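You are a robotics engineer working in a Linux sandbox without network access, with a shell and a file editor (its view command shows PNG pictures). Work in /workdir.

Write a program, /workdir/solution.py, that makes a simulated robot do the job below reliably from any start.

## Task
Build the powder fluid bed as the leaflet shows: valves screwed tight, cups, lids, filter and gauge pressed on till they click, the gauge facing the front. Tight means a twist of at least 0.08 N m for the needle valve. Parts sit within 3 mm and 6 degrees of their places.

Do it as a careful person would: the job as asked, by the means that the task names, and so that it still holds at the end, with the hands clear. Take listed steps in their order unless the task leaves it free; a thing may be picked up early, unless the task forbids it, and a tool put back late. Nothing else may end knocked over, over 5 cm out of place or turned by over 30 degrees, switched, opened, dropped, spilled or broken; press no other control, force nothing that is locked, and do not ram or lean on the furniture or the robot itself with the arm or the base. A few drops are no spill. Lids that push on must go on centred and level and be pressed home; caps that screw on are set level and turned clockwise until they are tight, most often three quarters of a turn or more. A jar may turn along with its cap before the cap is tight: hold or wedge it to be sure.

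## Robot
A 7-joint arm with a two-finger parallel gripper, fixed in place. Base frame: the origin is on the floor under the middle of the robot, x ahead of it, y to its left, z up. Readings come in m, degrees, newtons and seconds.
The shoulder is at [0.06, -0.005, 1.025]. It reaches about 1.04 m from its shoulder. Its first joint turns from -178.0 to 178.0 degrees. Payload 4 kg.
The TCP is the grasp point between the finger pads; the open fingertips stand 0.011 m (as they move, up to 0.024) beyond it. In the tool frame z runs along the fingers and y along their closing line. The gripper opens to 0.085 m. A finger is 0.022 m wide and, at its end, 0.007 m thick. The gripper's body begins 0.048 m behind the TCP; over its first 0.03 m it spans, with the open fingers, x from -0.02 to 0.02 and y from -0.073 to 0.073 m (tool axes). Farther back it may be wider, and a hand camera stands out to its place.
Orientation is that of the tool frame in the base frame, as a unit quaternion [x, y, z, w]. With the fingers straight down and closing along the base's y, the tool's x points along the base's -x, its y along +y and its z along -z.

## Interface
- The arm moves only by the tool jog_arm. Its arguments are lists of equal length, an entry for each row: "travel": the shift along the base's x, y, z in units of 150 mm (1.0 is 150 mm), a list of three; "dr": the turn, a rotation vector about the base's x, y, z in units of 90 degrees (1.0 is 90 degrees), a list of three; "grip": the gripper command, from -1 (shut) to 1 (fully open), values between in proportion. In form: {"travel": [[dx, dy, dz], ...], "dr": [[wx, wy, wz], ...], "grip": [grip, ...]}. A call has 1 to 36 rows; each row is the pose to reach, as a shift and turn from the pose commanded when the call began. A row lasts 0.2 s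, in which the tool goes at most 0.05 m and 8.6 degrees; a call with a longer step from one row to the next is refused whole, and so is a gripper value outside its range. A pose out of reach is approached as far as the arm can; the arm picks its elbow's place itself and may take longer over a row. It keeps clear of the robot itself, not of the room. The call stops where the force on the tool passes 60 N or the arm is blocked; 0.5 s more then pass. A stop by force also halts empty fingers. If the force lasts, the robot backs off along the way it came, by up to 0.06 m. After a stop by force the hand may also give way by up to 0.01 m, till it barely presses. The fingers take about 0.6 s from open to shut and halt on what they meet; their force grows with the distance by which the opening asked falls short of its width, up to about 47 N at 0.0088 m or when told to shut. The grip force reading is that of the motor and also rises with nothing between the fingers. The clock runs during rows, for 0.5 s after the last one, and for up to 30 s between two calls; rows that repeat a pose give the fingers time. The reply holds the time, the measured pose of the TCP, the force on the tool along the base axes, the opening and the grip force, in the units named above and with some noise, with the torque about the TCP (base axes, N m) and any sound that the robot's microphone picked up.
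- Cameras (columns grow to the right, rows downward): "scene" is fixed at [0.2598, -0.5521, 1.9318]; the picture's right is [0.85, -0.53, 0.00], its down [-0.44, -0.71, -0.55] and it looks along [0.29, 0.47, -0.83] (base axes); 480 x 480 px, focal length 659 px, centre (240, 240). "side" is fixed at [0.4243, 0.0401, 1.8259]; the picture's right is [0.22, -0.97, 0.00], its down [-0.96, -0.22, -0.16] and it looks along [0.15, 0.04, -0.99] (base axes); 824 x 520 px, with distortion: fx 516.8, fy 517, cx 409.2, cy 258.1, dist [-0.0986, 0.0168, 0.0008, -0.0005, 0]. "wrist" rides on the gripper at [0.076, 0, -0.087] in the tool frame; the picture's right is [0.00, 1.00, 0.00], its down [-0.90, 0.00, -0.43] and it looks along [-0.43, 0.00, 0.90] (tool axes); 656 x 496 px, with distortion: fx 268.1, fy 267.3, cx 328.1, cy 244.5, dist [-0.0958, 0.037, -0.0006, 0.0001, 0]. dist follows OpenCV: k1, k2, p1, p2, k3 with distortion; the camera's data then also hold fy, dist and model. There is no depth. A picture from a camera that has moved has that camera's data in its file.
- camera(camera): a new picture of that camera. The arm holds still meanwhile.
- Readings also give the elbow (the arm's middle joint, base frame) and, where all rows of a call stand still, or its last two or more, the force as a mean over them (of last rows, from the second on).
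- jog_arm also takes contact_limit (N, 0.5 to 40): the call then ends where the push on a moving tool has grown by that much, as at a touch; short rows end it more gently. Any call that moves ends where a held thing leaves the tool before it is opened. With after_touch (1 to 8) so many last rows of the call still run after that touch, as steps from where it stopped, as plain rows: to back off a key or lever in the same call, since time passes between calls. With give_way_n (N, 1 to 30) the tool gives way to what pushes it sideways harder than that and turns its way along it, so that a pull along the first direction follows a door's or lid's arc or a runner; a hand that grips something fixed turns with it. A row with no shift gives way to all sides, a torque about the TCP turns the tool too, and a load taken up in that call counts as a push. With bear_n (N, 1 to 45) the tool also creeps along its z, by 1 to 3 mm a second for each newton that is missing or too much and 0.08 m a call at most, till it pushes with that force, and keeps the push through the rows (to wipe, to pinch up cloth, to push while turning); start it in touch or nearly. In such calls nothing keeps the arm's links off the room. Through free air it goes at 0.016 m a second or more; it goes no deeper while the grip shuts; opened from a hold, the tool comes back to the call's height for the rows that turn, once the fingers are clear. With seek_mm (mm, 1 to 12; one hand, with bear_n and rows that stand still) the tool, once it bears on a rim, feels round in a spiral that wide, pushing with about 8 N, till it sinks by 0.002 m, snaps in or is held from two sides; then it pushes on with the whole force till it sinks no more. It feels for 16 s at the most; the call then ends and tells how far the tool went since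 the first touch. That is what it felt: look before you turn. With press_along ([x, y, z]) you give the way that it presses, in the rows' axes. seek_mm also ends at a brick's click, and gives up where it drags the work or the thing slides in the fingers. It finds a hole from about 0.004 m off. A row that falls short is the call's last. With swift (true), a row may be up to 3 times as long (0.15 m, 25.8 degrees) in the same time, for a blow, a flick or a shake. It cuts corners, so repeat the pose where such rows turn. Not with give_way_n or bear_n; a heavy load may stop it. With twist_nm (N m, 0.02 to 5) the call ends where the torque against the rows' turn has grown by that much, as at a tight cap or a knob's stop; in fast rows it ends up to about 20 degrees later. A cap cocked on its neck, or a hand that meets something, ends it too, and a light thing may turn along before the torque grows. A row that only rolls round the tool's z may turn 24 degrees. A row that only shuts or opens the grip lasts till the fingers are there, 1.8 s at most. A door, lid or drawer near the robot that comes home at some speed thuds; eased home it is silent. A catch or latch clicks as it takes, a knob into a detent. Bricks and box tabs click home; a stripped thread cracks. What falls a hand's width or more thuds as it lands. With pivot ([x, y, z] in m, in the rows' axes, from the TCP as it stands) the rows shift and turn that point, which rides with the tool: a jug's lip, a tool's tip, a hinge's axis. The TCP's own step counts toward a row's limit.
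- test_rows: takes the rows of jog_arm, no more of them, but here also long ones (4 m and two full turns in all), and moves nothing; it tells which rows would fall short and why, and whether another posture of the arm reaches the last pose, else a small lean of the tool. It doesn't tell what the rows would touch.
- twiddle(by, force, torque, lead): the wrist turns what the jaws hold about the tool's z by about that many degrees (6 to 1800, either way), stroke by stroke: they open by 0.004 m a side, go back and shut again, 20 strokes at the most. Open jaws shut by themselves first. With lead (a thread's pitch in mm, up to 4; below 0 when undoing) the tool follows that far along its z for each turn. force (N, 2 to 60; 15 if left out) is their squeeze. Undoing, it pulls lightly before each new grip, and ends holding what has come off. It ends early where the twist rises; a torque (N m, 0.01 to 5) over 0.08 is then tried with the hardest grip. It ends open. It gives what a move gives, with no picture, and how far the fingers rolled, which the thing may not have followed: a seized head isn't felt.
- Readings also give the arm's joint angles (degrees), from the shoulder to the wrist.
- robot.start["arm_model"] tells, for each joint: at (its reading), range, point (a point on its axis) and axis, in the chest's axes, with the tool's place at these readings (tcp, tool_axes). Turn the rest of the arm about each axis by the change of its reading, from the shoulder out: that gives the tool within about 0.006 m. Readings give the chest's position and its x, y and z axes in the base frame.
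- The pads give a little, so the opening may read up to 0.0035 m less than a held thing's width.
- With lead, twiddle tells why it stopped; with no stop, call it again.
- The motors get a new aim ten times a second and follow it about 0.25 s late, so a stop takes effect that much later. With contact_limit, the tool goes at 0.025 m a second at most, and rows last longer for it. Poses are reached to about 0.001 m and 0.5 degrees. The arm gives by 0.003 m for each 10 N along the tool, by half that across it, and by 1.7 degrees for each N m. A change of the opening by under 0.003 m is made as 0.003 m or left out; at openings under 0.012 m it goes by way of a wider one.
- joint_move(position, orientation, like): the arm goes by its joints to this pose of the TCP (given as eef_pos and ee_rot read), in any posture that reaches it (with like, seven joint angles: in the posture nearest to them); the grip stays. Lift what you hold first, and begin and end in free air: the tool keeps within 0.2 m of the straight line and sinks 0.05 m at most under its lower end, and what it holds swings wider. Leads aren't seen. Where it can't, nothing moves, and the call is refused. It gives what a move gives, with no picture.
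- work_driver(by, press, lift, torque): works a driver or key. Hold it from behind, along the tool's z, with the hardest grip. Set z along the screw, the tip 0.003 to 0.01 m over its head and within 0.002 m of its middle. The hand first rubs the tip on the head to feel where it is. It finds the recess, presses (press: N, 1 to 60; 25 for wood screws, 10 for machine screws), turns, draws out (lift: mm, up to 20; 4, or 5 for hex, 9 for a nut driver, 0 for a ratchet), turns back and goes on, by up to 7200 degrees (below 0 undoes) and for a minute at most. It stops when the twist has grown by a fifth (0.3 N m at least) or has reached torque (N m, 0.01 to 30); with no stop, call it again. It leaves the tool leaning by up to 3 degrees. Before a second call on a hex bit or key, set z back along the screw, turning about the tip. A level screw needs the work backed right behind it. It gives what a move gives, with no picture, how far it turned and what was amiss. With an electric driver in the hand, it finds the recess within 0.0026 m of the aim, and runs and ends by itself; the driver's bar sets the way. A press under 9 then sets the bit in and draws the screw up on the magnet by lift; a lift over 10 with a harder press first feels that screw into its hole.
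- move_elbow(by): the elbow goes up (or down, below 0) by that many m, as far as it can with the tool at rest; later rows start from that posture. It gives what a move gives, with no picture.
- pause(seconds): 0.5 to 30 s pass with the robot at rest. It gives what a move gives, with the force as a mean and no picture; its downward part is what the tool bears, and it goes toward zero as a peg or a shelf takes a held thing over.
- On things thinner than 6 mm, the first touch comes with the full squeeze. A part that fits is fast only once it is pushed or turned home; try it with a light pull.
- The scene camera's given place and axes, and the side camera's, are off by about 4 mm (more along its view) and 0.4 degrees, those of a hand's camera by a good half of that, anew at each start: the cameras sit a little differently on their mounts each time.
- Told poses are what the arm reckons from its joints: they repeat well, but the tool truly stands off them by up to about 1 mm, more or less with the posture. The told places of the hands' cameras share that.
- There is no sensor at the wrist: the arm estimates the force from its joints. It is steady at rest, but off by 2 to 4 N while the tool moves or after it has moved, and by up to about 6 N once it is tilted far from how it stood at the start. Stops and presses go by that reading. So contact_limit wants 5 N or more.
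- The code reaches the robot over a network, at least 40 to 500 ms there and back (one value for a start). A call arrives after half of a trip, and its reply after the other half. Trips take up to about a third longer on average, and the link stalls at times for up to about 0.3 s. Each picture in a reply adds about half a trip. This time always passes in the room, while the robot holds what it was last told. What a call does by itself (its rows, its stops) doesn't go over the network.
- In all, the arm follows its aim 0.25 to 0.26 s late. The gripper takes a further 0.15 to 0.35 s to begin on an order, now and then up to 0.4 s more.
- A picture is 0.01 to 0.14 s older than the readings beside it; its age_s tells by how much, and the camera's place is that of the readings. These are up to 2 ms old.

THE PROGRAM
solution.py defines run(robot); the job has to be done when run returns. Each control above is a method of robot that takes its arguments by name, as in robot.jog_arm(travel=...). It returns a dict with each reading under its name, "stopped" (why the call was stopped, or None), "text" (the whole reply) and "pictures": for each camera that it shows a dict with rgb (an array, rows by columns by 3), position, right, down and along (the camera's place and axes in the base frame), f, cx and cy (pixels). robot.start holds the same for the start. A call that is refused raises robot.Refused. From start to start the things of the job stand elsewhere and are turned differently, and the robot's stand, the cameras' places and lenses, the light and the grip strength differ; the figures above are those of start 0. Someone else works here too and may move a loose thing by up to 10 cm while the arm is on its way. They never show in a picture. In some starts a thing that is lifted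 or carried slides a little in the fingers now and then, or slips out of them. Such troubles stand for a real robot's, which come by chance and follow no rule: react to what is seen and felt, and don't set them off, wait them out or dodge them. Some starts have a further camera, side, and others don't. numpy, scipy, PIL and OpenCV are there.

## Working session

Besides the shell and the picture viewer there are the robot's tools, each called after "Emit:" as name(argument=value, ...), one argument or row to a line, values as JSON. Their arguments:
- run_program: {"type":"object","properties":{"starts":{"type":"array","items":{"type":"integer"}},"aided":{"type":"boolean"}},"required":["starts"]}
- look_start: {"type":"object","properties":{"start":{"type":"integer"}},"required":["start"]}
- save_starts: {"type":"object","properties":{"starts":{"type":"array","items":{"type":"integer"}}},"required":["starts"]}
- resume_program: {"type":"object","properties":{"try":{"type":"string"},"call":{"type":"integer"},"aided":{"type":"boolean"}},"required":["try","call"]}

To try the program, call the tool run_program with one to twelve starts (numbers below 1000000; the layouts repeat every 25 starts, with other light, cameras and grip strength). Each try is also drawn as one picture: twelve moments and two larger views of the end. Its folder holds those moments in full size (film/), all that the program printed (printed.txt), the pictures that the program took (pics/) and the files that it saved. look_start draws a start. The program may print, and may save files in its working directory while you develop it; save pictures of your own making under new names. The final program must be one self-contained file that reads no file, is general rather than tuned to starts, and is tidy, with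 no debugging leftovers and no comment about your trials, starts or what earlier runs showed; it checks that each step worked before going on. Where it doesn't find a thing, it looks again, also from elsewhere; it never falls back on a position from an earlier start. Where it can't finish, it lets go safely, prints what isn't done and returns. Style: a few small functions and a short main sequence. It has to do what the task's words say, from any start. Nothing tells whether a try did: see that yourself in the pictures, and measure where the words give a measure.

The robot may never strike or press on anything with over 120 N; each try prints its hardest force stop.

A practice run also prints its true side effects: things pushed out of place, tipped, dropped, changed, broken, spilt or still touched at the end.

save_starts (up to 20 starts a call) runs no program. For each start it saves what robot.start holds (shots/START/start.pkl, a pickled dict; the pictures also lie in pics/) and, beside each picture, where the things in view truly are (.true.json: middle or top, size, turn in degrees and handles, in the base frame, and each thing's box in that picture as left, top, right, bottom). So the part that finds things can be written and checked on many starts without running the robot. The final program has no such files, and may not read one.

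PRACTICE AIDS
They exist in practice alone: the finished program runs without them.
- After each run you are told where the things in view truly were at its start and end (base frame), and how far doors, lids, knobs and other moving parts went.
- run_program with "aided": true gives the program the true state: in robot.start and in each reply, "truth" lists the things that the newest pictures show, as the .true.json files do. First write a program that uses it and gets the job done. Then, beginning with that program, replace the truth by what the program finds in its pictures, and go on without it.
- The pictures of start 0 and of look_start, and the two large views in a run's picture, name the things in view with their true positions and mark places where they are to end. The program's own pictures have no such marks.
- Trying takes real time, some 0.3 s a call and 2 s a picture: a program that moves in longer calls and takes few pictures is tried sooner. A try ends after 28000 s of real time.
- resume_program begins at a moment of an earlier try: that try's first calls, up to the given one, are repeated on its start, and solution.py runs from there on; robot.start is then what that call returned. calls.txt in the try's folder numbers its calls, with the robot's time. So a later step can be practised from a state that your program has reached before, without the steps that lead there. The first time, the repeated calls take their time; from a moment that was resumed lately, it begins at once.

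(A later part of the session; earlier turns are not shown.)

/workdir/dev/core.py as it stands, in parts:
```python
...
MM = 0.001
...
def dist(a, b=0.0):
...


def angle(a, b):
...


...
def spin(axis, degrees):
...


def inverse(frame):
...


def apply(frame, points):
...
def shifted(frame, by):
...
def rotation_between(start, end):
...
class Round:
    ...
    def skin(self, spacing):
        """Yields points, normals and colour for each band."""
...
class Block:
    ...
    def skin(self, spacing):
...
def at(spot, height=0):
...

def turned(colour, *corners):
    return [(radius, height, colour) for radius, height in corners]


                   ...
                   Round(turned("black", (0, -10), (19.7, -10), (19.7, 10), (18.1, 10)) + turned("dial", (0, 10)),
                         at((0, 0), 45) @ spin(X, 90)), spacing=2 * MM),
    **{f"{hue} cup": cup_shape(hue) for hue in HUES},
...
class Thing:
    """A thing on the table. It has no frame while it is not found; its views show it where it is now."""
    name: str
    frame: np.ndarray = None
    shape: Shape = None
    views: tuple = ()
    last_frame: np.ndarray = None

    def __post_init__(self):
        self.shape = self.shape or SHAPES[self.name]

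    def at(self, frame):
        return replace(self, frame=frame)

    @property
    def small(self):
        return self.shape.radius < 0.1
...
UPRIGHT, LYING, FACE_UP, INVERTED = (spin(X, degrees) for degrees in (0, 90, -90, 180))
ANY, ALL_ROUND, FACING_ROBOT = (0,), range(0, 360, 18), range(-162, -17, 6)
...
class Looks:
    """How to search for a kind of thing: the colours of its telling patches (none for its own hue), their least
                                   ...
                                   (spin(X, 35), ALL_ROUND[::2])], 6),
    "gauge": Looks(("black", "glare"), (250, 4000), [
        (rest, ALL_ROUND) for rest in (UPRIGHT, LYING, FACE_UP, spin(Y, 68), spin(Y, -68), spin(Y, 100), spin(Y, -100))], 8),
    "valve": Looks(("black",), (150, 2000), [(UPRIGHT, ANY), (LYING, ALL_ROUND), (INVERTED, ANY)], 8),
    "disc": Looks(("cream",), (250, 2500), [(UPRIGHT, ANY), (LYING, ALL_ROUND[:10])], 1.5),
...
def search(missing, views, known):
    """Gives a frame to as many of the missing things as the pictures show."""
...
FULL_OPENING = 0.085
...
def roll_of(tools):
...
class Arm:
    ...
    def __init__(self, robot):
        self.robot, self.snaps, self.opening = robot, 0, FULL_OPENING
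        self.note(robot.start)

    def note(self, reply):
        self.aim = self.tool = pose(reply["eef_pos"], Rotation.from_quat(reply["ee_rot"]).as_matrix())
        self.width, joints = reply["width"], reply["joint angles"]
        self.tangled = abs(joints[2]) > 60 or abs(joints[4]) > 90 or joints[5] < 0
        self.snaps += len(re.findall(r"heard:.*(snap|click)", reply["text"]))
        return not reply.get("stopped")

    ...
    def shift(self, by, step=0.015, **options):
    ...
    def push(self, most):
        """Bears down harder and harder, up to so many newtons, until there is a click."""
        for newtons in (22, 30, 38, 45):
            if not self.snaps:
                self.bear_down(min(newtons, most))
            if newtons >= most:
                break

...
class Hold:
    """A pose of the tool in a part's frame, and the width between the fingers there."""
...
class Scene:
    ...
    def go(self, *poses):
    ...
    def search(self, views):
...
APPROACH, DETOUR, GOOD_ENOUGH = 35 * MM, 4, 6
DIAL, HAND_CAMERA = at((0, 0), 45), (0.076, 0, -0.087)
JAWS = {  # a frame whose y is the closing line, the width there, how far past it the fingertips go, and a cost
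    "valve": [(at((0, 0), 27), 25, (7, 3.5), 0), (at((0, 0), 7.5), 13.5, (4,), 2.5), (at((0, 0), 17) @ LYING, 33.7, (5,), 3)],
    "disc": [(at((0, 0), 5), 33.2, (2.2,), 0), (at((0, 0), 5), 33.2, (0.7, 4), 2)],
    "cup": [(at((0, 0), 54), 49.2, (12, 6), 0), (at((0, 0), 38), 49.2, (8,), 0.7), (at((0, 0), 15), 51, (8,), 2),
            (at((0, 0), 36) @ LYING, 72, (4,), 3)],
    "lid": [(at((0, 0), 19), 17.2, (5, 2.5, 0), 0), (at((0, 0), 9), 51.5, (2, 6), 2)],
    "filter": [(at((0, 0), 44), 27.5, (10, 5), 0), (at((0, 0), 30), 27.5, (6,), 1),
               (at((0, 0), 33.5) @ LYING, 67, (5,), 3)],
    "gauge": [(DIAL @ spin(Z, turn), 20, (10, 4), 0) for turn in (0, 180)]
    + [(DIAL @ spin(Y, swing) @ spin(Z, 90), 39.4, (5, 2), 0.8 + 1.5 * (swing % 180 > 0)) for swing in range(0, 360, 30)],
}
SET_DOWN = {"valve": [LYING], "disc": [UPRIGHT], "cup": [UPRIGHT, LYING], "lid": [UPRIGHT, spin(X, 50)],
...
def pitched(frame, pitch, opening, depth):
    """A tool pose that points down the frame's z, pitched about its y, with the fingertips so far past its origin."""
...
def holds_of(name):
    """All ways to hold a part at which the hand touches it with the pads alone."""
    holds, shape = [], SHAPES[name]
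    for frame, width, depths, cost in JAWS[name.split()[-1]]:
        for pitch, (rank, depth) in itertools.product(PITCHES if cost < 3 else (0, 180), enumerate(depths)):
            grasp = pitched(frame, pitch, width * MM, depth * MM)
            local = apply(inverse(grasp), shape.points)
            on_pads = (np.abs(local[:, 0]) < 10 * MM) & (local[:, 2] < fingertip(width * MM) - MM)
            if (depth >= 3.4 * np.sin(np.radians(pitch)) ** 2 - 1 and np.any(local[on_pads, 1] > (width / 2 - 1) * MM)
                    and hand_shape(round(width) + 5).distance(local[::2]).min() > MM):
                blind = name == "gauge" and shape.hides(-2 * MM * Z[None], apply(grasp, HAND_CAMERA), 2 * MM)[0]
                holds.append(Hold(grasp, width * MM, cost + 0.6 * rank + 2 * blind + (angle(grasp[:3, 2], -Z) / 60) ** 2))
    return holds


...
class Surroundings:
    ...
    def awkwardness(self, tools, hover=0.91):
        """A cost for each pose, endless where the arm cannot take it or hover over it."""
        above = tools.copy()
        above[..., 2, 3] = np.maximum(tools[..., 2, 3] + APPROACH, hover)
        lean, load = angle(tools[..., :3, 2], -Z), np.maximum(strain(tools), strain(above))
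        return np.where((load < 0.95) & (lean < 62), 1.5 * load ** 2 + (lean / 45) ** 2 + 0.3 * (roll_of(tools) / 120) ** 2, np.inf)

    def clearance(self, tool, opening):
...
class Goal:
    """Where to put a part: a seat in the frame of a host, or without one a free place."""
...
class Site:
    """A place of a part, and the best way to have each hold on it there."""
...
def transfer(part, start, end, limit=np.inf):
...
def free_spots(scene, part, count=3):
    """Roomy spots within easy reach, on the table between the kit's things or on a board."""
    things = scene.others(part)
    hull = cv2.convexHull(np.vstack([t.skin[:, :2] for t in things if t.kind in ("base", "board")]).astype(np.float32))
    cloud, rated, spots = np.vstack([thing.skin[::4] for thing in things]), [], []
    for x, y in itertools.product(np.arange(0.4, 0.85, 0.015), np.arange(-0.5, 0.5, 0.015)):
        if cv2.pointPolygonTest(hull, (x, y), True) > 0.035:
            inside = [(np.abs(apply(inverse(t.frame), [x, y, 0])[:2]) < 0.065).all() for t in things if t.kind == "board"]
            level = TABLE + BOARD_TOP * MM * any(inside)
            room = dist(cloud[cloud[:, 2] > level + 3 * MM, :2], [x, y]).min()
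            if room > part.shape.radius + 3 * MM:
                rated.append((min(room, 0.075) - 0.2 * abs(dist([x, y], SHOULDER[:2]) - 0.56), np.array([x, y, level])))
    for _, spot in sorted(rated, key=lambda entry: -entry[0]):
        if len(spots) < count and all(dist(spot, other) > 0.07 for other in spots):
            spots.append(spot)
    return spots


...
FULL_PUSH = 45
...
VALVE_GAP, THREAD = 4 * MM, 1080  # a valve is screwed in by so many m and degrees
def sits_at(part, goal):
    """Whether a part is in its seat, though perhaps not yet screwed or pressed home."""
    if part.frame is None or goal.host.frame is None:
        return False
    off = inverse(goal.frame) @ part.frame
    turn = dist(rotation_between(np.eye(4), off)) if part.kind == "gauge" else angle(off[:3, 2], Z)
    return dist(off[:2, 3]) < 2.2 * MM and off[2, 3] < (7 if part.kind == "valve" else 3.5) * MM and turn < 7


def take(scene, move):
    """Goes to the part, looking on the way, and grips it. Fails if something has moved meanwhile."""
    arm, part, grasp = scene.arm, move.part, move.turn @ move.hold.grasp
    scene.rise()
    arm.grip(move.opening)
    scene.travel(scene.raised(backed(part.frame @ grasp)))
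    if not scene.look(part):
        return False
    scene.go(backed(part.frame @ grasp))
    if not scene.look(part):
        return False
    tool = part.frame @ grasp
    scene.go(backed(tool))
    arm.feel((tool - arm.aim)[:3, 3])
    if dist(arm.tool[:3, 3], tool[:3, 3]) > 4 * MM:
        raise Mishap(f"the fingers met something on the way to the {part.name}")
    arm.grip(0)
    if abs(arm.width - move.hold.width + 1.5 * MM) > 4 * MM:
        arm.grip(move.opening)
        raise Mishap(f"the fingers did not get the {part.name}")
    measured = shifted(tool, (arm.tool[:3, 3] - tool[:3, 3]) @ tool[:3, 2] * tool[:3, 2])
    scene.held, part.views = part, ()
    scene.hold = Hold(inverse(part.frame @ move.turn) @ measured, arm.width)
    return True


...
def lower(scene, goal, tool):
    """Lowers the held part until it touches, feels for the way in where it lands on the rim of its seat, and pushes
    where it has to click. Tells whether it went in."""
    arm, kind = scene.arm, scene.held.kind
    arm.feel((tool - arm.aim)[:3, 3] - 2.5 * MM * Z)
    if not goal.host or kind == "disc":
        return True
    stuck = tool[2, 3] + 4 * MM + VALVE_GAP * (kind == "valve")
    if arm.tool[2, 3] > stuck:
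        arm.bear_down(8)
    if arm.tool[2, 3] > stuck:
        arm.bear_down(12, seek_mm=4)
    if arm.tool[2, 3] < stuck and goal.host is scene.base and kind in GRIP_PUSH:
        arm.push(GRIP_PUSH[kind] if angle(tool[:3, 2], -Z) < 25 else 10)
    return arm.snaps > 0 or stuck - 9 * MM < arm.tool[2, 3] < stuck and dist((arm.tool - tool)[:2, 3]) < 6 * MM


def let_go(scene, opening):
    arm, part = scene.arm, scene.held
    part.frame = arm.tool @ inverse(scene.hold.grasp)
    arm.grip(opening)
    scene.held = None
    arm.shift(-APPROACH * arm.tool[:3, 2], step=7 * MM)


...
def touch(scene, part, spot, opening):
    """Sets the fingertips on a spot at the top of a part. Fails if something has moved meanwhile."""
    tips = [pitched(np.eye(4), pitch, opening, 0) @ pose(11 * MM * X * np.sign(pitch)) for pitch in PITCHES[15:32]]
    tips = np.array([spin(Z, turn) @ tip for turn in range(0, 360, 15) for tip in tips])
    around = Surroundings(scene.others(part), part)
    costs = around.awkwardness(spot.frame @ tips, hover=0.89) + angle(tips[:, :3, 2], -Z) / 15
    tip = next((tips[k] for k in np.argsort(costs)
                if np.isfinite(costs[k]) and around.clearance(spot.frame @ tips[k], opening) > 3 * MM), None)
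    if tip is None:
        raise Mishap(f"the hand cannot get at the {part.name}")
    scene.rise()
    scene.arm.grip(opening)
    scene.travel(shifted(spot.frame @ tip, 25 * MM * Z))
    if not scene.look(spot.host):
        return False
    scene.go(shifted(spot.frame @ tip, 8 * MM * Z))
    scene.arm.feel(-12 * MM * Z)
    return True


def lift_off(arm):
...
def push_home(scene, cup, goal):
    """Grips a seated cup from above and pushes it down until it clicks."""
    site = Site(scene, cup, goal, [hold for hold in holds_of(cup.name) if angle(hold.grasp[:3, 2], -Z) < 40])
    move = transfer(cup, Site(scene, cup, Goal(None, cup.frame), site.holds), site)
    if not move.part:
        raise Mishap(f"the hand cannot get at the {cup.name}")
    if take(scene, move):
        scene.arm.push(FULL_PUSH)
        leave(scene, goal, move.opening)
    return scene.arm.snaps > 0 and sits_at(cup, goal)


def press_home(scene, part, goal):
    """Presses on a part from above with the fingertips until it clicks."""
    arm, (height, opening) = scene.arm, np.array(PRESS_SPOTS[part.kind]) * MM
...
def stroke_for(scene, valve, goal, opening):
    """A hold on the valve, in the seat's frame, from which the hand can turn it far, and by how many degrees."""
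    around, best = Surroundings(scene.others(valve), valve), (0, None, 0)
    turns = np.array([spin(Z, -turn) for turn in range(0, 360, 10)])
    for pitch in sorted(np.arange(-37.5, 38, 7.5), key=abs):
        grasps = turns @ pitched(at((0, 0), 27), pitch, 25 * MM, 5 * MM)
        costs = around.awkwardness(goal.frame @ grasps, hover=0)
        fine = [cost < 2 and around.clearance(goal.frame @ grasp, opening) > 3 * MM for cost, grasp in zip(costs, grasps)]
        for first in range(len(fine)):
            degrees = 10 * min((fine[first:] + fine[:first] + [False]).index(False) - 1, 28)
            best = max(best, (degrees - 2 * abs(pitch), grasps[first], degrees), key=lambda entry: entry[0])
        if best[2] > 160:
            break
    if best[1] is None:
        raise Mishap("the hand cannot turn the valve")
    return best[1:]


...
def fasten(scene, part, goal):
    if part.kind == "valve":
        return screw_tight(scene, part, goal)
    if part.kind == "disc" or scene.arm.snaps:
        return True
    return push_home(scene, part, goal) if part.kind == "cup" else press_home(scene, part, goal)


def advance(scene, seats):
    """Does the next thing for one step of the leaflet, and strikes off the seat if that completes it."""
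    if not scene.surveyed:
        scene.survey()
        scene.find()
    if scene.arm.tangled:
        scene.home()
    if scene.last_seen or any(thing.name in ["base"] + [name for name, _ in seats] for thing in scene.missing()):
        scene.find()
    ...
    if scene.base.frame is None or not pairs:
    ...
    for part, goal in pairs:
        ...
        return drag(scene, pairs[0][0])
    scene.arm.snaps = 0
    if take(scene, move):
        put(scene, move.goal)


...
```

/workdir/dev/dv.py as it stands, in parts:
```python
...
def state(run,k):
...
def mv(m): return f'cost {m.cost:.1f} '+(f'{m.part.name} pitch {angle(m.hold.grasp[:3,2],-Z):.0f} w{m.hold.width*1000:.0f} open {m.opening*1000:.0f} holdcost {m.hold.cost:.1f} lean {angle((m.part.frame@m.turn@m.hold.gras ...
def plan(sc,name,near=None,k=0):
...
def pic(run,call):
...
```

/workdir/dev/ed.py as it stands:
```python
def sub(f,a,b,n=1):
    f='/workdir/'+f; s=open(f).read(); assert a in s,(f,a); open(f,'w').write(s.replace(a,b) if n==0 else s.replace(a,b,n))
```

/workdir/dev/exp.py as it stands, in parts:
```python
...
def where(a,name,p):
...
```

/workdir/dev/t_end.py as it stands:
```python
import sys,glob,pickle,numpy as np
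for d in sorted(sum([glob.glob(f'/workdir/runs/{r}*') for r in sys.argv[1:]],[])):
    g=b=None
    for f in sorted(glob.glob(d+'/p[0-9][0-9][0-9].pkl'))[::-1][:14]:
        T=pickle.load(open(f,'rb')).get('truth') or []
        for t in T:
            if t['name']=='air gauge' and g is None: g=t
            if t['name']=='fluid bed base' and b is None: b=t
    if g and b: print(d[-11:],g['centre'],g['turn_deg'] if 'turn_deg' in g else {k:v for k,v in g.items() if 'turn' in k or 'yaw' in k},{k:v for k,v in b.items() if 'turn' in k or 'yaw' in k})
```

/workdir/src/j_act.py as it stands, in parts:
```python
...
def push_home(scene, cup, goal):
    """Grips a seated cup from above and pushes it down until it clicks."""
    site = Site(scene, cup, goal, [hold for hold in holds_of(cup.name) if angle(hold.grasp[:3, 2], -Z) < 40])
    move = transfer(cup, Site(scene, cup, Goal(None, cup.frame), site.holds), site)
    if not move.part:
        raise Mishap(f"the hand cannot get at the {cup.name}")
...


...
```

```bash
cd /workdir; python3 - <<'E'
import sys; sys.path.insert(0,'dev')
from ed import sub
sub('src/g_arm.py','self.robot, self.snaps, self.opening = robot, 0, FULL_OPENING','self.robot, self.heard_click, self.opening = robot, False, FULL_OPENING')
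sub('src/g_arm.py','''        self.snaps += len(re.findall(r"heard:.*(snap|click)", reply["text"]))
''','''        self.heard_click |= bool(re.search(r"heard:.*(snap|click)", reply["text"]))
''')
sub('src/g_arm.py','if not self.snaps:','if not self.heard_click:')
sub('src/e_match.py','''    last_frame: np.ndarray = None
''','''    last_frame: np.ndarray = None
    clicked: bool = False
''')
sub('src/j_act.py','''    off = inverse(goal.frame) @ part.frame
    turn = dist(rotation_between(np.eye(4), off)) if part.kind == "gauge" else angle(off[:3, 2], Z)
    return dist(off[:2, 3]) < 2.2 * MM and off[2, 3] < (7 if part.kind == "valve" else 3.5) * MM and turn < 7
''','''    off = inverse(goal.frame) @ part.frame
    turn = dist(rotation_between(np.eye(4), off)) if part.kind == "gauge" else angle(off[:3, 2], Z)
    height = off[2, 3] - VALVE_GAP * (part.kind == "valve")
    return max(dist(off[:2, 3]) / (2.2 * MM), height / (3.5 * MM), turn / 6) < (3 if part.clicked else 1)
''')
sub('src/j_act.py','''    scene.held, part.views = part, ()
''','''    scene.held, part.views, arm.heard_click = part, (), False
''')
sub('src/j_act.py','return arm.snaps > 0 or stuck - 9','return arm.heard_click or stuck - 9')
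sub('src/j_act.py','''    let_go(scene, opening)
    if goal.host:
        gap = VALVE_GAP if part.kind == "valve" else MM * (not scene.arm.snaps)
''','''    part.clicked = scene.arm.heard_click
    let_go(scene, opening)
    if goal.host:
        gap = VALVE_GAP if part.kind == "valve" else MM * (not part.clicked)
''')
sub('src/j_act.py','''    return scene.arm.snaps > 0 and sits_at(cup, goal)
''','''    return cup.clicked and sits_at(cup, goal)
''')
sub('src/j_act.py','''        arm.push(FULL_PUSH)
        if not arm.snaps:
            arm.shift(-3 * MM * Z, step=0.5 * MM)
        lift_off(arm)
    return arm.snaps > 0
''','''        arm.push(FULL_PUSH)
        if not arm.heard_click:
            arm.shift(-3 * MM * Z, step=0.5 * MM)
        part.clicked = arm.heard_click
        lift_off(arm)
    return part.clicked
''')
sub('src/j_act.py','''    scene.go(shifted(spot.frame @ tip, 8 * MM * Z))
''','''    scene.go(shifted(spot.frame @ tip, 8 * MM * Z))
    scene.arm.heard_click = False
''')
sub('src/k_main.py','if part.kind == "disc" or scene.arm.snaps:','if part.kind == "disc" or part.clicked:')
sub('src/k_main.py','''    scene.arm.snaps = 0
''','')
# long lines
sub('src/f_find.py','''    "gauge": Looks(("black", "glare"), (250, 4000), [
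        (rest, ALL_ROUND) for rest in (UPRIGHT, LYING, FACE_UP, spin(Y, 68), spin(Y, -68), spin(Y, 100), spin(Y, -100))], 8),
''','''    "gauge": Looks(("black", "glare"), (250, 4000), [(rest, ALL_ROUND) for rest in (UPRIGHT, LYING, FACE_UP)]
                   + [(spin(Y, tilt), ALL_ROUND) for tilt in (68, -68, 100, -100)], 8),
''')
sub('src/i_plan.py','''    "valve": [(at((0, 0), 27), 25, (7, 3.5), 0), (at((0, 0), 7.5), 13.5, (4,), 2.5), (at((0, 0), 17) @ LYING, 33.7, (5,), 3)],
    "disc": [(at((0, 0), 5), 33.2, (2.2,), 0), (at((0, 0), 5), 33.2, (0.7, 4), 2)],
    "cup": [(at((0, 0), 54), 49.2, (12, 6), 0), (at((0, 0), 38), 49.2, (8,), 0.7), (at((0, 0), 15), 51, (8,), 2),
            (at((0, 0), 36) @ LYING, 72, (4,), 3)],
    "lid": [(at((0, 0), 19), 17.2, (5, 2.5, 0), 0), (at((0, 0), 9), 51.5, (2, 6), 2)],
    "filter": [(at((0, 0), 44), 27.5, (10, 5), 0), (at((0, 0), 30), 27.5, (6,), 1),
               (at((0, 0), 33.5) @ LYING, 67, (5,), 3)],
    "gauge": [(DIAL @ spin(Z, turn), 20, (10, 4), 0) for turn in (0, 180)]
    + [(DIAL @ spin(Y, swing) @ spin(Z, 90), 39.4, (5, 2), 0.8 + 1.5 * (swing % 180 > 0)) for swing in range(0, 360, 30)],
''','''    "valve": [(up(27), 25, (7, 3.5), 0), (up(7.5), 13.5, (4,), 2.5), (up(17) @ LYING, 33.7, (5,), 3)],
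    "disc": [(up(5), 33.2, (2.2,), 0), (up(5), 33.2, (0.7, 4), 2)],
    "cup": [(up(54), 49.2, (12, 6), 0), (up(38), 49.2, (8,), 0.7), (up(15), 51, (8,), 2),
            (up(36) @ LYING, 72, (4,), 3)],
    "lid": [(up(19), 17.2, (5, 2.5, 0), 0), (up(9), 51.5, (2, 6), 2)],
    "filter": [(up(44), 27.5, (10, 5), 0), (up(30), 27.5, (6,), 1), (up(33.5) @ LYING, 67, (5,), 3)],
    "gauge": [(up(45) @ spin(Z, turn), 20, (10, 4), 0) for turn in (0, 180)]
    + [(up(45) @ spin(Y, swing) @ spin(Z, 90), 39.4, (5, 2), 2.3 if swing % 180 else 0.8)
       for swing in range(0, 360, 30)],
''')
sub('src/i_plan.py','DIAL, HAND_CAMERA = at((0, 0), 45), (0.076, 0, -0.087)','HAND_CAMERA = (0.076, 0, -0.087)')
sub('src/c_models.py','''def turned(colour''','''def up(height):
    return at((0, 0), height)


def turned(colour''')
sub('src/c_models.py','at((0, 0), 45) @ spin(X, 90)','up(45) @ spin(X, 90)')
sub('src/j_act.py','pitched(at((0, 0), 27), pitch','pitched(up(27), pitch')
sub('src/i_plan.py','''                holds.append(Hold(grasp, width * MM, cost + 0.6 * rank + 2 * blind + (angle(grasp[:3, 2], -Z) / 60) ** 2))
''','''                slant = angle(grasp[:3, 2], -Z) / 60
                holds.append(Hold(grasp, width * MM, cost + 0.6 * rank + 2 * blind + slant ** 2))
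''')
sub('src/i_plan.py','''        return np.where((load < 0.95) & (lean < 62), 1.5 * load ** 2 + (lean / 45) ** 2 + 0.3 * (roll_of(tools) / 120) ** 2, np.inf)
''','''        costs = 1.5 * load ** 2 + (lean / 45) ** 2 + 0.3 * (roll_of(tools) / 120) ** 2
        return np.where((load < 0.95) & (lean < 62), costs, np.inf)
''')
sub('src/i_plan.py','''    hull = cv2.convexHull(np.vstack([t.skin[:, :2] for t in things if t.kind in ("base", "board")]).astype(np.float32))
''','''    boards = [thing for thing in things if thing.kind == "board"]
    hull = cv2.convexHull(np.vstack([t.skin[:, :2] for t in things if t.kind in ("base", "board")]).astype(np.float32))
''')
sub('src/i_plan.py','''            inside = [(np.abs(apply(inverse(t.frame), [x, y, 0])[:2]) < 0.065).all() for t in things if t.kind == "board"]
''','''            inside = [(np.abs(apply(inverse(board.frame), [x, y, 0])[:2]) < 0.065).all() for board in boards]
''')
sub('src/j_act.py','''        fine = [cost < 2 and around.clearance(goal.frame @ grasp, opening) > 3 * MM for cost, grasp in zip(costs, grasps)]
''','''        fine = [cost < 2 and around.clearance(tool, opening) > 3 * MM for cost, tool in zip(costs, goal.frame @ grasps)]
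''')
E
grep -n snaps src/*.py dev/hook*.py; awk 'length>120{print FILENAME": "FNR": "length}' src/*.py; python3 build.py dev/hook.py dev/hook2.py; python3 -m pyflakes dev/core.py 2>&1 | head; cd dev; python3 -c "
from dv import *
v,sc=state('016_start65',pic('016_start65',434)); plan(sc,'orange cup'); plan(sc,'gauge')"
```

```text
python3.13: No module named pyflakes
0.7s cost 0.7 orange cup pitch 23 w49 open 65 holdcost 0.1 lean 23 -> base [779.0, -54.0, 775.0] tilt 0
2.1s cost 3.9 gauge pitch 23 w39 open 55 holdcost 2.9 lean 23 -> base [804.0, 102.0, 767.0] tilt 0
```

```bash
cd /workdir; python3 - <<'E'
import sys; sys.path.insert(0,'dev')
from ed import sub
sub('src/j_act.py','''    site = Site(scene, cup, goal, [hold for hold in holds_of(cup.name) if angle(hold.grasp[:3, 2], -Z) < 40])
    move = transfer(cup, Site(scene, cup, Goal(None, cup.frame), site.holds), site)
''','''    holds = [hold for hold in holds_of(cup.name) if angle(hold.grasp[:3, 2], -Z) < 40]
    site = Site(scene, cup, Goal(None, cup.frame), holds)
    move = transfer(cup, site, site)
''')
E
python3 build.py dev/hook.py dev/hook2.py; cd dev; python3 -c "
from dv import *
v,sc=state('016_start65',pic('016_start65',542)); cup=[t for t in sc.things if t.name=='purple cup'][0]
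holds = [hold for hold in holds_of(cup.name) if angle(hold.grasp[:3, 2], -Z) < 40]
site = Site(sc, cup, Goal(None, cup.frame), holds); m=transfer(cup, site, site); print(mv(m), m.hold.grasp[:3,3])"
```

```text
cost 0.3 purple cup pitch 15 w49 open 65 holdcost 0.1 lean 15 -> None [789.0, 31.0, 776.0] tilt 0 [0.00239021 0.         0.06292037]
```

Emit:
run_program(
  starts=[69,70,71,72,73,74],
  aided=true,
)

```text
start 69: the program ran to its end; ended at 1133 s after 557 calls; force stops 0; side effects: none; picture: runs/020_start69/film.png
truly, at the start (base frame, m): fluid bed base middle [0.623, -0.02, 0.765], turned 139.0 degrees; porous disc middle [0.564, 0.381, 0.763], turned -13.0 degrees; porous disc middle [0.55, 0.317, 0.763], turned -13.0 degrees; porous disc middle [0.535, 0.253, 0.763], turned -13.0 degrees; powder cup middle [0.669, 0.212, 0.777], turned 130.0 degrees; cup lid middle [0.632, -0.321, 0.765], turned -90.0 degrees; needle valve middle [0.562, -0.261, 0.772], turned -90.0 degrees; powder cup middle [0.696, 0.346, 0.788], turned -103.0 degrees; cup lid middle [0.633, -0.387, 0.765], turned -90.0 degrees; needle valve middle [0.562, -0.321, 0.772], turned -90.0 degrees; powder cup middle [0.624, 0.3, 0.788], turned -103.0 degrees; cup lid middle [0.632, -0.255, 0.765], turned -90.0 degrees; needle valve middle [0.563, -0.381, 0.772], turned -90.0 degrees; air gauge middle [0.9, -0.423, 0.75], turned -81.0 degrees; air filter middle [0.71, -0.276, 0.788], turned -90.0 degrees; cup and disc board middle [0.616, 0.302, 0.749], turned -103.0 degrees
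truly, at the end (base frame, m): fluid bed base middle [0.624, -0.02, 0.765], turned 139.0 degrees; porous disc middle [0.517, 0.032, 0.791], turned 1.0 degrees; porous disc middle [0.581, -0.023, 0.791], turned -38.0 degrees; porous disc middle [0.646, -0.078, 0.791], turned -42.0 degrees; powder cup middle [0.646, -0.079, 0.81], turned -90.0 degrees; cup lid middle [0.646, -0.079, 0.853], turned -74.0 degrees; needle valve middle [0.691, -0.025, 0.783], turned -67.0 degrees; powder cup middle [0.581, -0.023, 0.81], turned -131.0 degrees; cup lid middle [0.581, -0.023, 0.853], turned -53.0 degrees; needle valve middle [0.627, 0.03, 0.783], turned -39.0 degrees; powder cup middle [0.517, 0.032, 0.81], turned -133.0 degrees; cup lid middle [0.517, 0.032, 0.853], turned -62.0 degrees; needle valve middle [0.562, 0.085, 0.783], turned -47.0 degrees; air gauge middle [0.698, -0.13, 0.799], turned 142.0 degrees; air filter middle [0.744, -0.077, 0.8], turned -71.0 degrees; cup and disc board middle [0.616, 0.302, 0.749], turned -103.0 degrees
The fluid bed is built.
cpu 170 calls 557 t 1132.5

start 70: the program ran to its end; ended at 1080 s after 545 calls; force stops 0; side effects: none; picture: runs/020_start70/film.png
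truly, at the start (base frame, m): fluid bed base middle [0.617, 0.004, 0.765], turned -154.0 degrees; porous disc middle [0.529, 0.347, 0.763], turned 4.0 degrees; porous disc middle [0.534, 0.282, 0.763], turned 4.0 degrees; porous disc middle [0.539, 0.216, 0.763], turned 4.0 degrees; powder cup middle [0.656, 0.202, 0.777], turned 125.0 degrees; cup lid middle [0.615, -0.294, 0.765], turned -92.0 degrees; needle valve middle [0.548, -0.232, 0.772], turned -92.0 degrees; powder cup middle [0.665, 0.351, 0.788], turned -86.0 degrees; cup lid middle [0.613, -0.36, 0.765], turned -92.0 degrees; needle valve middle [0.545, -0.292, 0.772], turned -92.0 degrees; powder cup middle [0.61, 0.287, 0.788], turned -86.0 degrees; cup lid middle [0.618, -0.228, 0.765], turned -92.0 degrees; needle valve middle [0.543, -0.352, 0.772], turned -92.0 degrees; air gauge middle [0.692, -0.342, 0.787], turned -92.0 degrees; air filter middle [0.695, -0.252, 0.788], turned -92.0 degrees; valve and lid board middle [0.613, -0.294, 0.753], turned -92.0 degrees
truly, at the end (base frame, m): fluid bed base middle [0.617, 0.005, 0.765], turned -155.0 degrees; porous disc middle [0.527, -0.071, 0.791], turned -41.0 degrees; porous disc middle [0.68, 0.002, 0.791], turned -40.0 degrees; porous disc middle [0.604, -0.035, 0.791], turned -12.0 degrees; powder cup middle [0.68, 0.002, 0.81], turned 75.0 degrees; cup lid middle [0.68, 0.002, 0.853], turned -54.0 degrees; needle valve middle [0.65, 0.065, 0.783], turned -61.0 degrees; powder cup middle [0.603, -0.035, 0.81], turned -121.0 degrees; cup lid middle [0.603, -0.035, 0.853], turned -57.0 degrees; needle valve middle [0.573, 0.029, 0.783], turned -59.0 degrees; powder cup middle [0.526, -0.071, 0.81], turned -109.0 degrees; cup lid middle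 [0.526, -0.071, 0.853], turned -76.0 degrees; needle valve middle [0.496, -0.008, 0.783], turned -71.0 degrees; air gauge middle [0.748, 0.029, 0.799], turned -155.0 degrees; air filter middle [0.718, 0.092, 0.8], turned -61.0 degrees; cup and disc board middle [0.602, 0.287, 0.749], turned -86.0 degrees
The fluid bed is built.
cpu 160 calls 545 t 1080.1

start 71: the program ran to its end; ended at 1143 s after 550 calls; force stops 0; side effects: none; picture: runs/020_start71/film.png
truly, at the start (base frame, m): fluid bed base middle [0.565, -0.028, 0.765], turned 137.0 degrees; porous disc middle [0.496, 0.331, 0.763], turned 20.0 degrees; porous disc middle [0.519, 0.269, 0.763], turned 20.0 degrees; porous disc middle [0.542, 0.207, 0.763], turned 20.0 degrees; powder cup middle [0.666, 0.283, 0.777], turned 107.0 degrees; cup lid middle [0.57, -0.336, 0.765], turned -74.0 degrees; needle valve middle [0.486, -0.298, 0.772], turned -74.0 degrees; powder cup middle [0.632, 0.39, 0.777], turned -48.0 degrees; cup lid middle [0.589, -0.399, 0.765], turned -74.0 degrees; needle valve middle [0.503, -0.356, 0.772], turned -74.0 degrees; powder cup middle [0.59, 0.295, 0.788], turned -70.0 degrees; cup lid middle [0.551, -0.273, 0.765], turned -74.0 degrees; needle valve middle [0.52, -0.413, 0.772], turned -74.0 degrees; air gauge middle [0.657, -0.357, 0.787], turned -74.0 degrees; air filter middle [0.632, -0.271, 0.788], turned -74.0 degrees
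truly, at the end (base frame, m): fluid bed base middle [0.566, -0.028, 0.765], turned 137.0 degrees; porous disc middle [0.461, 0.029, 0.791], turned -10.0 degrees; porous disc middle [0.524, -0.029, 0.791], turned -13.0 degrees; porous disc middle [0.586, -0.088, 0.791], turned -17.0 degrees; powder cup middle [0.586, -0.087, 0.81], turned 79.0 degrees; cup lid middle [0.586, -0.087, 0.853], turned -54.0 degrees; needle valve middle [0.509, 0.08, 0.783], turned -6.0 degrees; powder cup middle [0.524, -0.03, 0.81], turned -138.0 degrees; cup lid middle [0.524, -0.03, 0.853], turned -36.0 degrees; needle valve middle [0.571, 0.022, 0.783], turned -18.0 degrees; powder cup middle [0.462, 0.028, 0.81], turned -99.0 degrees; cup lid middle [0.462, 0.028, 0.853], turned -38.0 degrees; needle valve middle [0.634, -0.036, 0.783], turned -36.0 degrees; air gauge middle [0.636, -0.141, 0.799], turned 137.0 degrees; air filter middle [0.684, -0.09, 0.8], turned -59.0 degrees; fluid bed leaflet middle [0.878, -0.065, 0.873], turned -92.0 degrees
The fluid bed is built.
cpu 162 calls 550 t 1142.8

start 72: the program ran to its end; ended at 1198 s after 568 calls; force stops 0; side effects: none; picture: runs/020_start72/film.png
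truly, at the start (base frame, m): fluid bed base middle [0.627, -0.002, 0.765], turned -46.0 degrees; porous disc middle [0.53, 0.389, 0.763], turned -5.0 degrees; porous disc middle [0.524, 0.323, 0.763], turned -5.0 degrees; porous disc middle [0.518, 0.257, 0.763], turned -5.0 degrees; powder cup middle [0.663, 0.295, 0.777], turned 70.0 degrees; cup lid middle [0.597, -0.339, 0.765], turned -81.0 degrees; needle valve middle [0.518, -0.29, 0.772], turned -81.0 degrees; powder cup middle [0.665, 0.37, 0.788], turned -95.0 degrees; cup lid middle [0.607, -0.404, 0.765], turned -81.0 degrees; needle valve middle [0.527, -0.349, 0.772], turned -81.0 degrees; powder cup middle [0.587, 0.318, 0.777], turned 165.0 degrees; cup lid middle [0.586, -0.273, 0.765], turned -81.0 degrees; needle valve middle [0.537, -0.409, 0.772], turned -81.0 degrees; air gauge middle [0.681, -0.371, 0.787], turned -81.0 degrees; air filter middle [0.667, -0.282, 0.788], turned -81.0 degrees; valve and lid board middle [0.595, -0.339, 0.753], turned -81.0 degrees
truly, at the end (base frame, m): fluid bed base middle [0.626, -0.004, 0.765], turned -46.0 degrees; porous disc middle [0.727, -0.066, 0.791], turned -55.0 degrees; porous disc middle [0.667, -0.005, 0.791], turned -18.0 degrees; porous disc middle [0.609, 0.056, 0.791], turned -37.0 degrees; powder cup middle [0.609, 0.056, 0.81], turned -66.0 degrees; cup lid middle [0.609, 0.056, 0.853], turned -47.0 degrees; needle valve middle [0.559, 0.007, 0.783], turned -45.0 degrees; powder cup middle [0.668, -0.005, 0.81], turned -143.0 degrees; cup lid middle [0.668, -0.005, 0.853], turned -48.0 degrees; needle valve middle [0.677, -0.115, 0.783], turned -71.0 degrees; powder cup middle [0.727, -0.066, 0.81], turned -96.0 degrees; cup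 lid middle [0.727, -0.066, 0.853], turned -61.0 degrees; needle valve middle [0.618, -0.054, 0.783], turned -22.0 degrees; air gauge middle [0.561, 0.112, 0.799], turned -45.0 degrees; air filter middle [0.511, 0.063, 0.8], turned -38.0 degrees; cup and disc board middle [0.592, 0.317, 0.749], turned -95.0 degrees
The fluid bed is built.
cpu 171 calls 568 t 1198.0

start 73: the program ran to its end; ended at 1089 s after 574 calls; force stops 0; side effects: none; picture: runs/020_start73/film.png
truly, at the start (base frame, m): fluid bed base middle [0.698, 0.032, 0.765], turned -90.0 degrees; porous disc middle [0.571, 0.401, 0.763], turned 1.0 degrees; porous disc middle [0.572, 0.335, 0.763], turned 1.0 degrees; porous disc middle [0.574, 0.269, 0.763], turned 1.0 degrees; powder cup middle [0.705, 0.259, 0.777], turned 100.0 degrees; cup lid middle [0.684, -0.247, 0.765], turned -85.0 degrees; needle valve middle [0.621, -0.194, 0.772], turned -90.0 degrees; powder cup middle [0.707, 0.398, 0.788], turned -89.0 degrees; cup lid middle [0.684, -0.327, 0.765], turned -105.0 degrees; needle valve middle [0.621, -0.254, 0.772], turned -90.0 degrees; powder cup middle [0.648, 0.337, 0.788], turned -89.0 degrees; cup lid middle [0.691, -0.188, 0.765], turned -90.0 degrees; needle valve middle [0.621, -0.314, 0.772], turned -90.0 degrees; air gauge middle [0.723, -0.284, 0.762], turned 102.0 degrees; air filter middle [0.733, -0.208, 0.766], turned 174.0 degrees
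truly, at the end (base frame, m): fluid bed base middle [0.698, 0.032, 0.765], turned -90.0 degrees; porous disc middle [0.727, -0.083, 0.791], turned -30.0 degrees; porous disc middle [0.728, 0.002, 0.791], turned -30.0 degrees; porous disc middle [0.728, 0.087, 0.791], turned -29.0 degrees; powder cup middle [0.728, 0.087, 0.81], turned -174.0 degrees; cup lid middle [0.728, 0.087, 0.853], turned -62.0 degrees; needle valve middle [0.658, 0.087, 0.783], turned -56.0 degrees; powder cup middle [0.728, 0.002, 0.81], turned -123.0 degrees; cup lid middle [0.728, 0.002, 0.853], turned -74.0 degrees; needle valve middle [0.658, 0.002, 0.783], turned -74.0 degrees; powder cup middle [0.728, -0.083, 0.81], turned -116.0 degrees; cup lid middle [0.728, -0.083, 0.853], turned -80.0 degrees; needle valve middle [0.658, -0.083, 0.783], turned -64.0 degrees; air gauge middle [0.733, 0.16, 0.799], turned -90.0 degrees; air filter middle [0.663, 0.16, 0.8], turned 170.0 degrees; valve and lid board middle [0.689, -0.254, 0.753], turned -90.0 degrees
The fluid bed is built.
cpu 167 calls 574 t 1089.2

start 74: the program ran to its end; ended at 1094 s after 532 calls; force stops 0; side effects: none; picture: runs/020_start74/film.png
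truly, at the start (base frame, m): fluid bed base middle [0.673, 0.015, 0.765], turned -159.0 degrees; porous disc middle [0.647, 0.387, 0.763], turned -13.0 degrees; porous disc middle [0.632, 0.323, 0.763], turned -13.0 degrees; porous disc middle [0.617, 0.258, 0.763], turned -13.0 degrees; powder cup middle [0.761, 0.208, 0.777], turned -175.0 degrees; cup lid middle [0.676, -0.314, 0.765], turned -91.0 degrees; needle valve middle [0.608, -0.252, 0.772], turned -91.0 degrees; powder cup middle [0.778, 0.35, 0.788], turned -103.0 degrees; cup lid middle [0.674, -0.38, 0.765], turned -91.0 degrees; needle valve middle [0.606, -0.312, 0.772], turned -91.0 degrees; powder cup middle [0.706, 0.305, 0.788], turned -103.0 degrees; cup lid middle [0.684, -0.229, 0.765], turned -180.0 degrees; needle valve middle [0.605, -0.372, 0.772], turned -91.0 degrees; air gauge middle [0.753, -0.361, 0.787], turned -91.0 degrees; air filter middle [0.755, -0.271, 0.788], turned -91.0 degrees; valve and lid board middle [0.674, -0.314, 0.753], turned -91.0 degrees
truly, at the end (base frame, m): fluid bed base middle [0.674, 0.015, 0.765], turned -159.0 degrees; porous disc middle [0.577, -0.055, 0.791], turned -58.0 degrees; porous disc middle [0.656, -0.024, 0.791], turned -54.0 degrees; porous disc middle [0.735, 0.007, 0.791], turned -31.0 degrees; powder cup middle [0.736, 0.007, 0.81], turned 121.0 degrees; cup lid middle [0.736, 0.007, 0.853], turned -51.0 degrees; needle valve middle [0.631, 0.042, 0.783], turned -79.0 degrees; powder cup middle [0.657, -0.023, 0.81], turned -130.0 degrees; cup lid middle [0.657, -0.023, 0.853], turned -62.0 degrees; needle valve middle [0.71, 0.073, 0.783], turned -48.0 degrees; powder cup middle [0.577, -0.054, 0.81], turned -127.0 degrees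; cup lid middle [0.577, -0.054, 0.853], turned -174.0 degrees; needle valve middle [0.552, 0.011, 0.783], turned -47.0 degrees; air gauge middle [0.806, 0.029, 0.799], turned -158.0 degrees; air filter middle [0.78, 0.095, 0.8], turned -53.0 degrees
The fluid bed is built.
cpu 142 calls 532 t 1094.2
```

```bash
cd /workdir; python3 dev/dig.py 020 | cut -c1-200; python3 dev/t_end.py 020; grep -h -E "gauge" runs/020_start69/log.txt | cut -c1-170 | tail -22
```

```text
== 020_start69
331 track green cup [623.8,299.4,788.0] moved inf agr [0.12,0.23,1.0]
337 SEARCH 1s mount [ 1.5 -1.7 -0.3]
432 PUSH_HOME True
504 hold filter shift(tool) [-4.2,0.2,3.6] rot [0.5,-2.9,0.2] [0.74,0.87,0.97] err[-3.2,-0.2,-5.1] tilt 3/1
512 PLAN 0.6s cost inf
520 DRAG None
526 SEARCH 8s mount [ 1.5 -1.7 -0.3]
526 PLAN 0.7s cost 11.4 gauge [889.2,-403.9,751.4] pitch 52 w39 open 55 holdcost 5.7 -> base [698.0,-131.0,766.0] tilt 0
== 020_start70
424 PUSH_HOME True
513 PLAN 1.2s cost 10.8 gauge [691.0,-342.0,787.0] pitch 52 w39 open 55 holdcost 4.2 -> base [747.0,29.0,767.0] tilt 0
== 020_start71
402 PUSH_HOME True
== 020_start72
325 look True 0.5s disc [668.4,-5.9,794.3] err[1.4,-0.9,3.3] tilt 0/0
402 PUSH_HOME True
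402 PLAN 0.5s cost 10.2 purple cup [665.5,292.5,776.8] pitch 98 w49 open 65 holdcost 2.6 -> None [635.0,350.0,777.0] tilt 90
456 PUSH_HOME True
== 020_start73
424 PUSH_HOME True
484 PLAN 2.3s cost 9.9 gauge [722.4,-284.0,761.9] pitch 60 w39 open 55 holdcost 4.4 -> base [732.0,159.0,766.0] tilt 0
516 PLAN 3.2s cost 14.3 filter [734.6,-207.2,765.5] pitch 90 w67 open 83 holdcost 5.2 -> None [580.0,209.0,754.0] tilt 90
535 track filter [580.1,174.6,754.1] moved inf agr [0.21,0.51,1.0]
535 look False 0.4s filter NONE
541 SEARCH 1s mount [ 0.6 -0.4 -0.6]
== 020_start74
420 PUSH_HOME True
500 PLAN 0.9s cost 11.6 gauge [751.9,-361.9,787.5] pitch 52 w39 open 55 holdcost 4.2 -> base [805.0,29.0,767.0] tilt 0
020_start69 [0.698, -0.13, 0.8] {'yaw': 142.0} {'yaw': 139.0}
020_start70 [0.748, 0.028, 0.8] {'yaw': -155.0} {'yaw': -155.0}
020_start71 [0.636, -0.141, 0.799] {'yaw': 137.0} {'yaw': 137.0}
020_start72 [0.562, 0.112, 0.8] {'yaw': -45.0} {'yaw': -46.0}
020_start73 [0.733, 0.16, 0.799] {'yaw': -90.0} {'yaw': -90.0}
020_start74 [0.805, 0.029, 0.8] {'yaw': -158.0} {'yaw': -159.0}
    gauge [899.7, -424.3, 750.2] [0.91, 0.91, 1.0] err[-0.3, -1.3, 0.2] tilt 92/90
    gauge [889.2, -403.9, 751.4] [0.85, 0.76, 1.0] err[-0.8, -1.9, 1.4] tilt 90/90
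PLAN 0.7s cost 11.4 gauge [889.2, -403.9, 751.4] pitch 52 w39 open 55 holdcost 5.7 -> base [698.0, -131.0, 766.0] tilt 0
  look True 0.4s gauge [889.2, -403.9, 751.3] err[-0.8, -1.9, 1.3] tilt 90/90
  look True 0.4s gauge [889.1, -403.9, 751.4] err[-0.9, -1.9, 1.4] tilt 90/90
  hold gauge shift(tool) [1.0, -0.1, 0.2] rot [-0.3, 1.1, 0.3] [0.82, 0.96, 0.99] err[0.3, -1.0, 0.6] tilt 1/1
  hold gauge shift(tool) [0.5, 0.7, 0.9] rot [-0.1, 0.1, 0.0] [0.87, 0.97, 0.98] err[-0.4, -1.5, 0.4] tilt 0/1
LOWER gauge True gap [0.1, 0.3, 0.6] lean 53 roll 109
  look True 0.4s gauge [697.5, -132.0, 800.2] err[-0.5, -2.0, 0.2] tilt 0/0
SITS True gauge [-0.3, 0.6, 1.3] 0
SITS True gauge [-0.3, 0.6, 1.3] 0
ATTACH gauge
```

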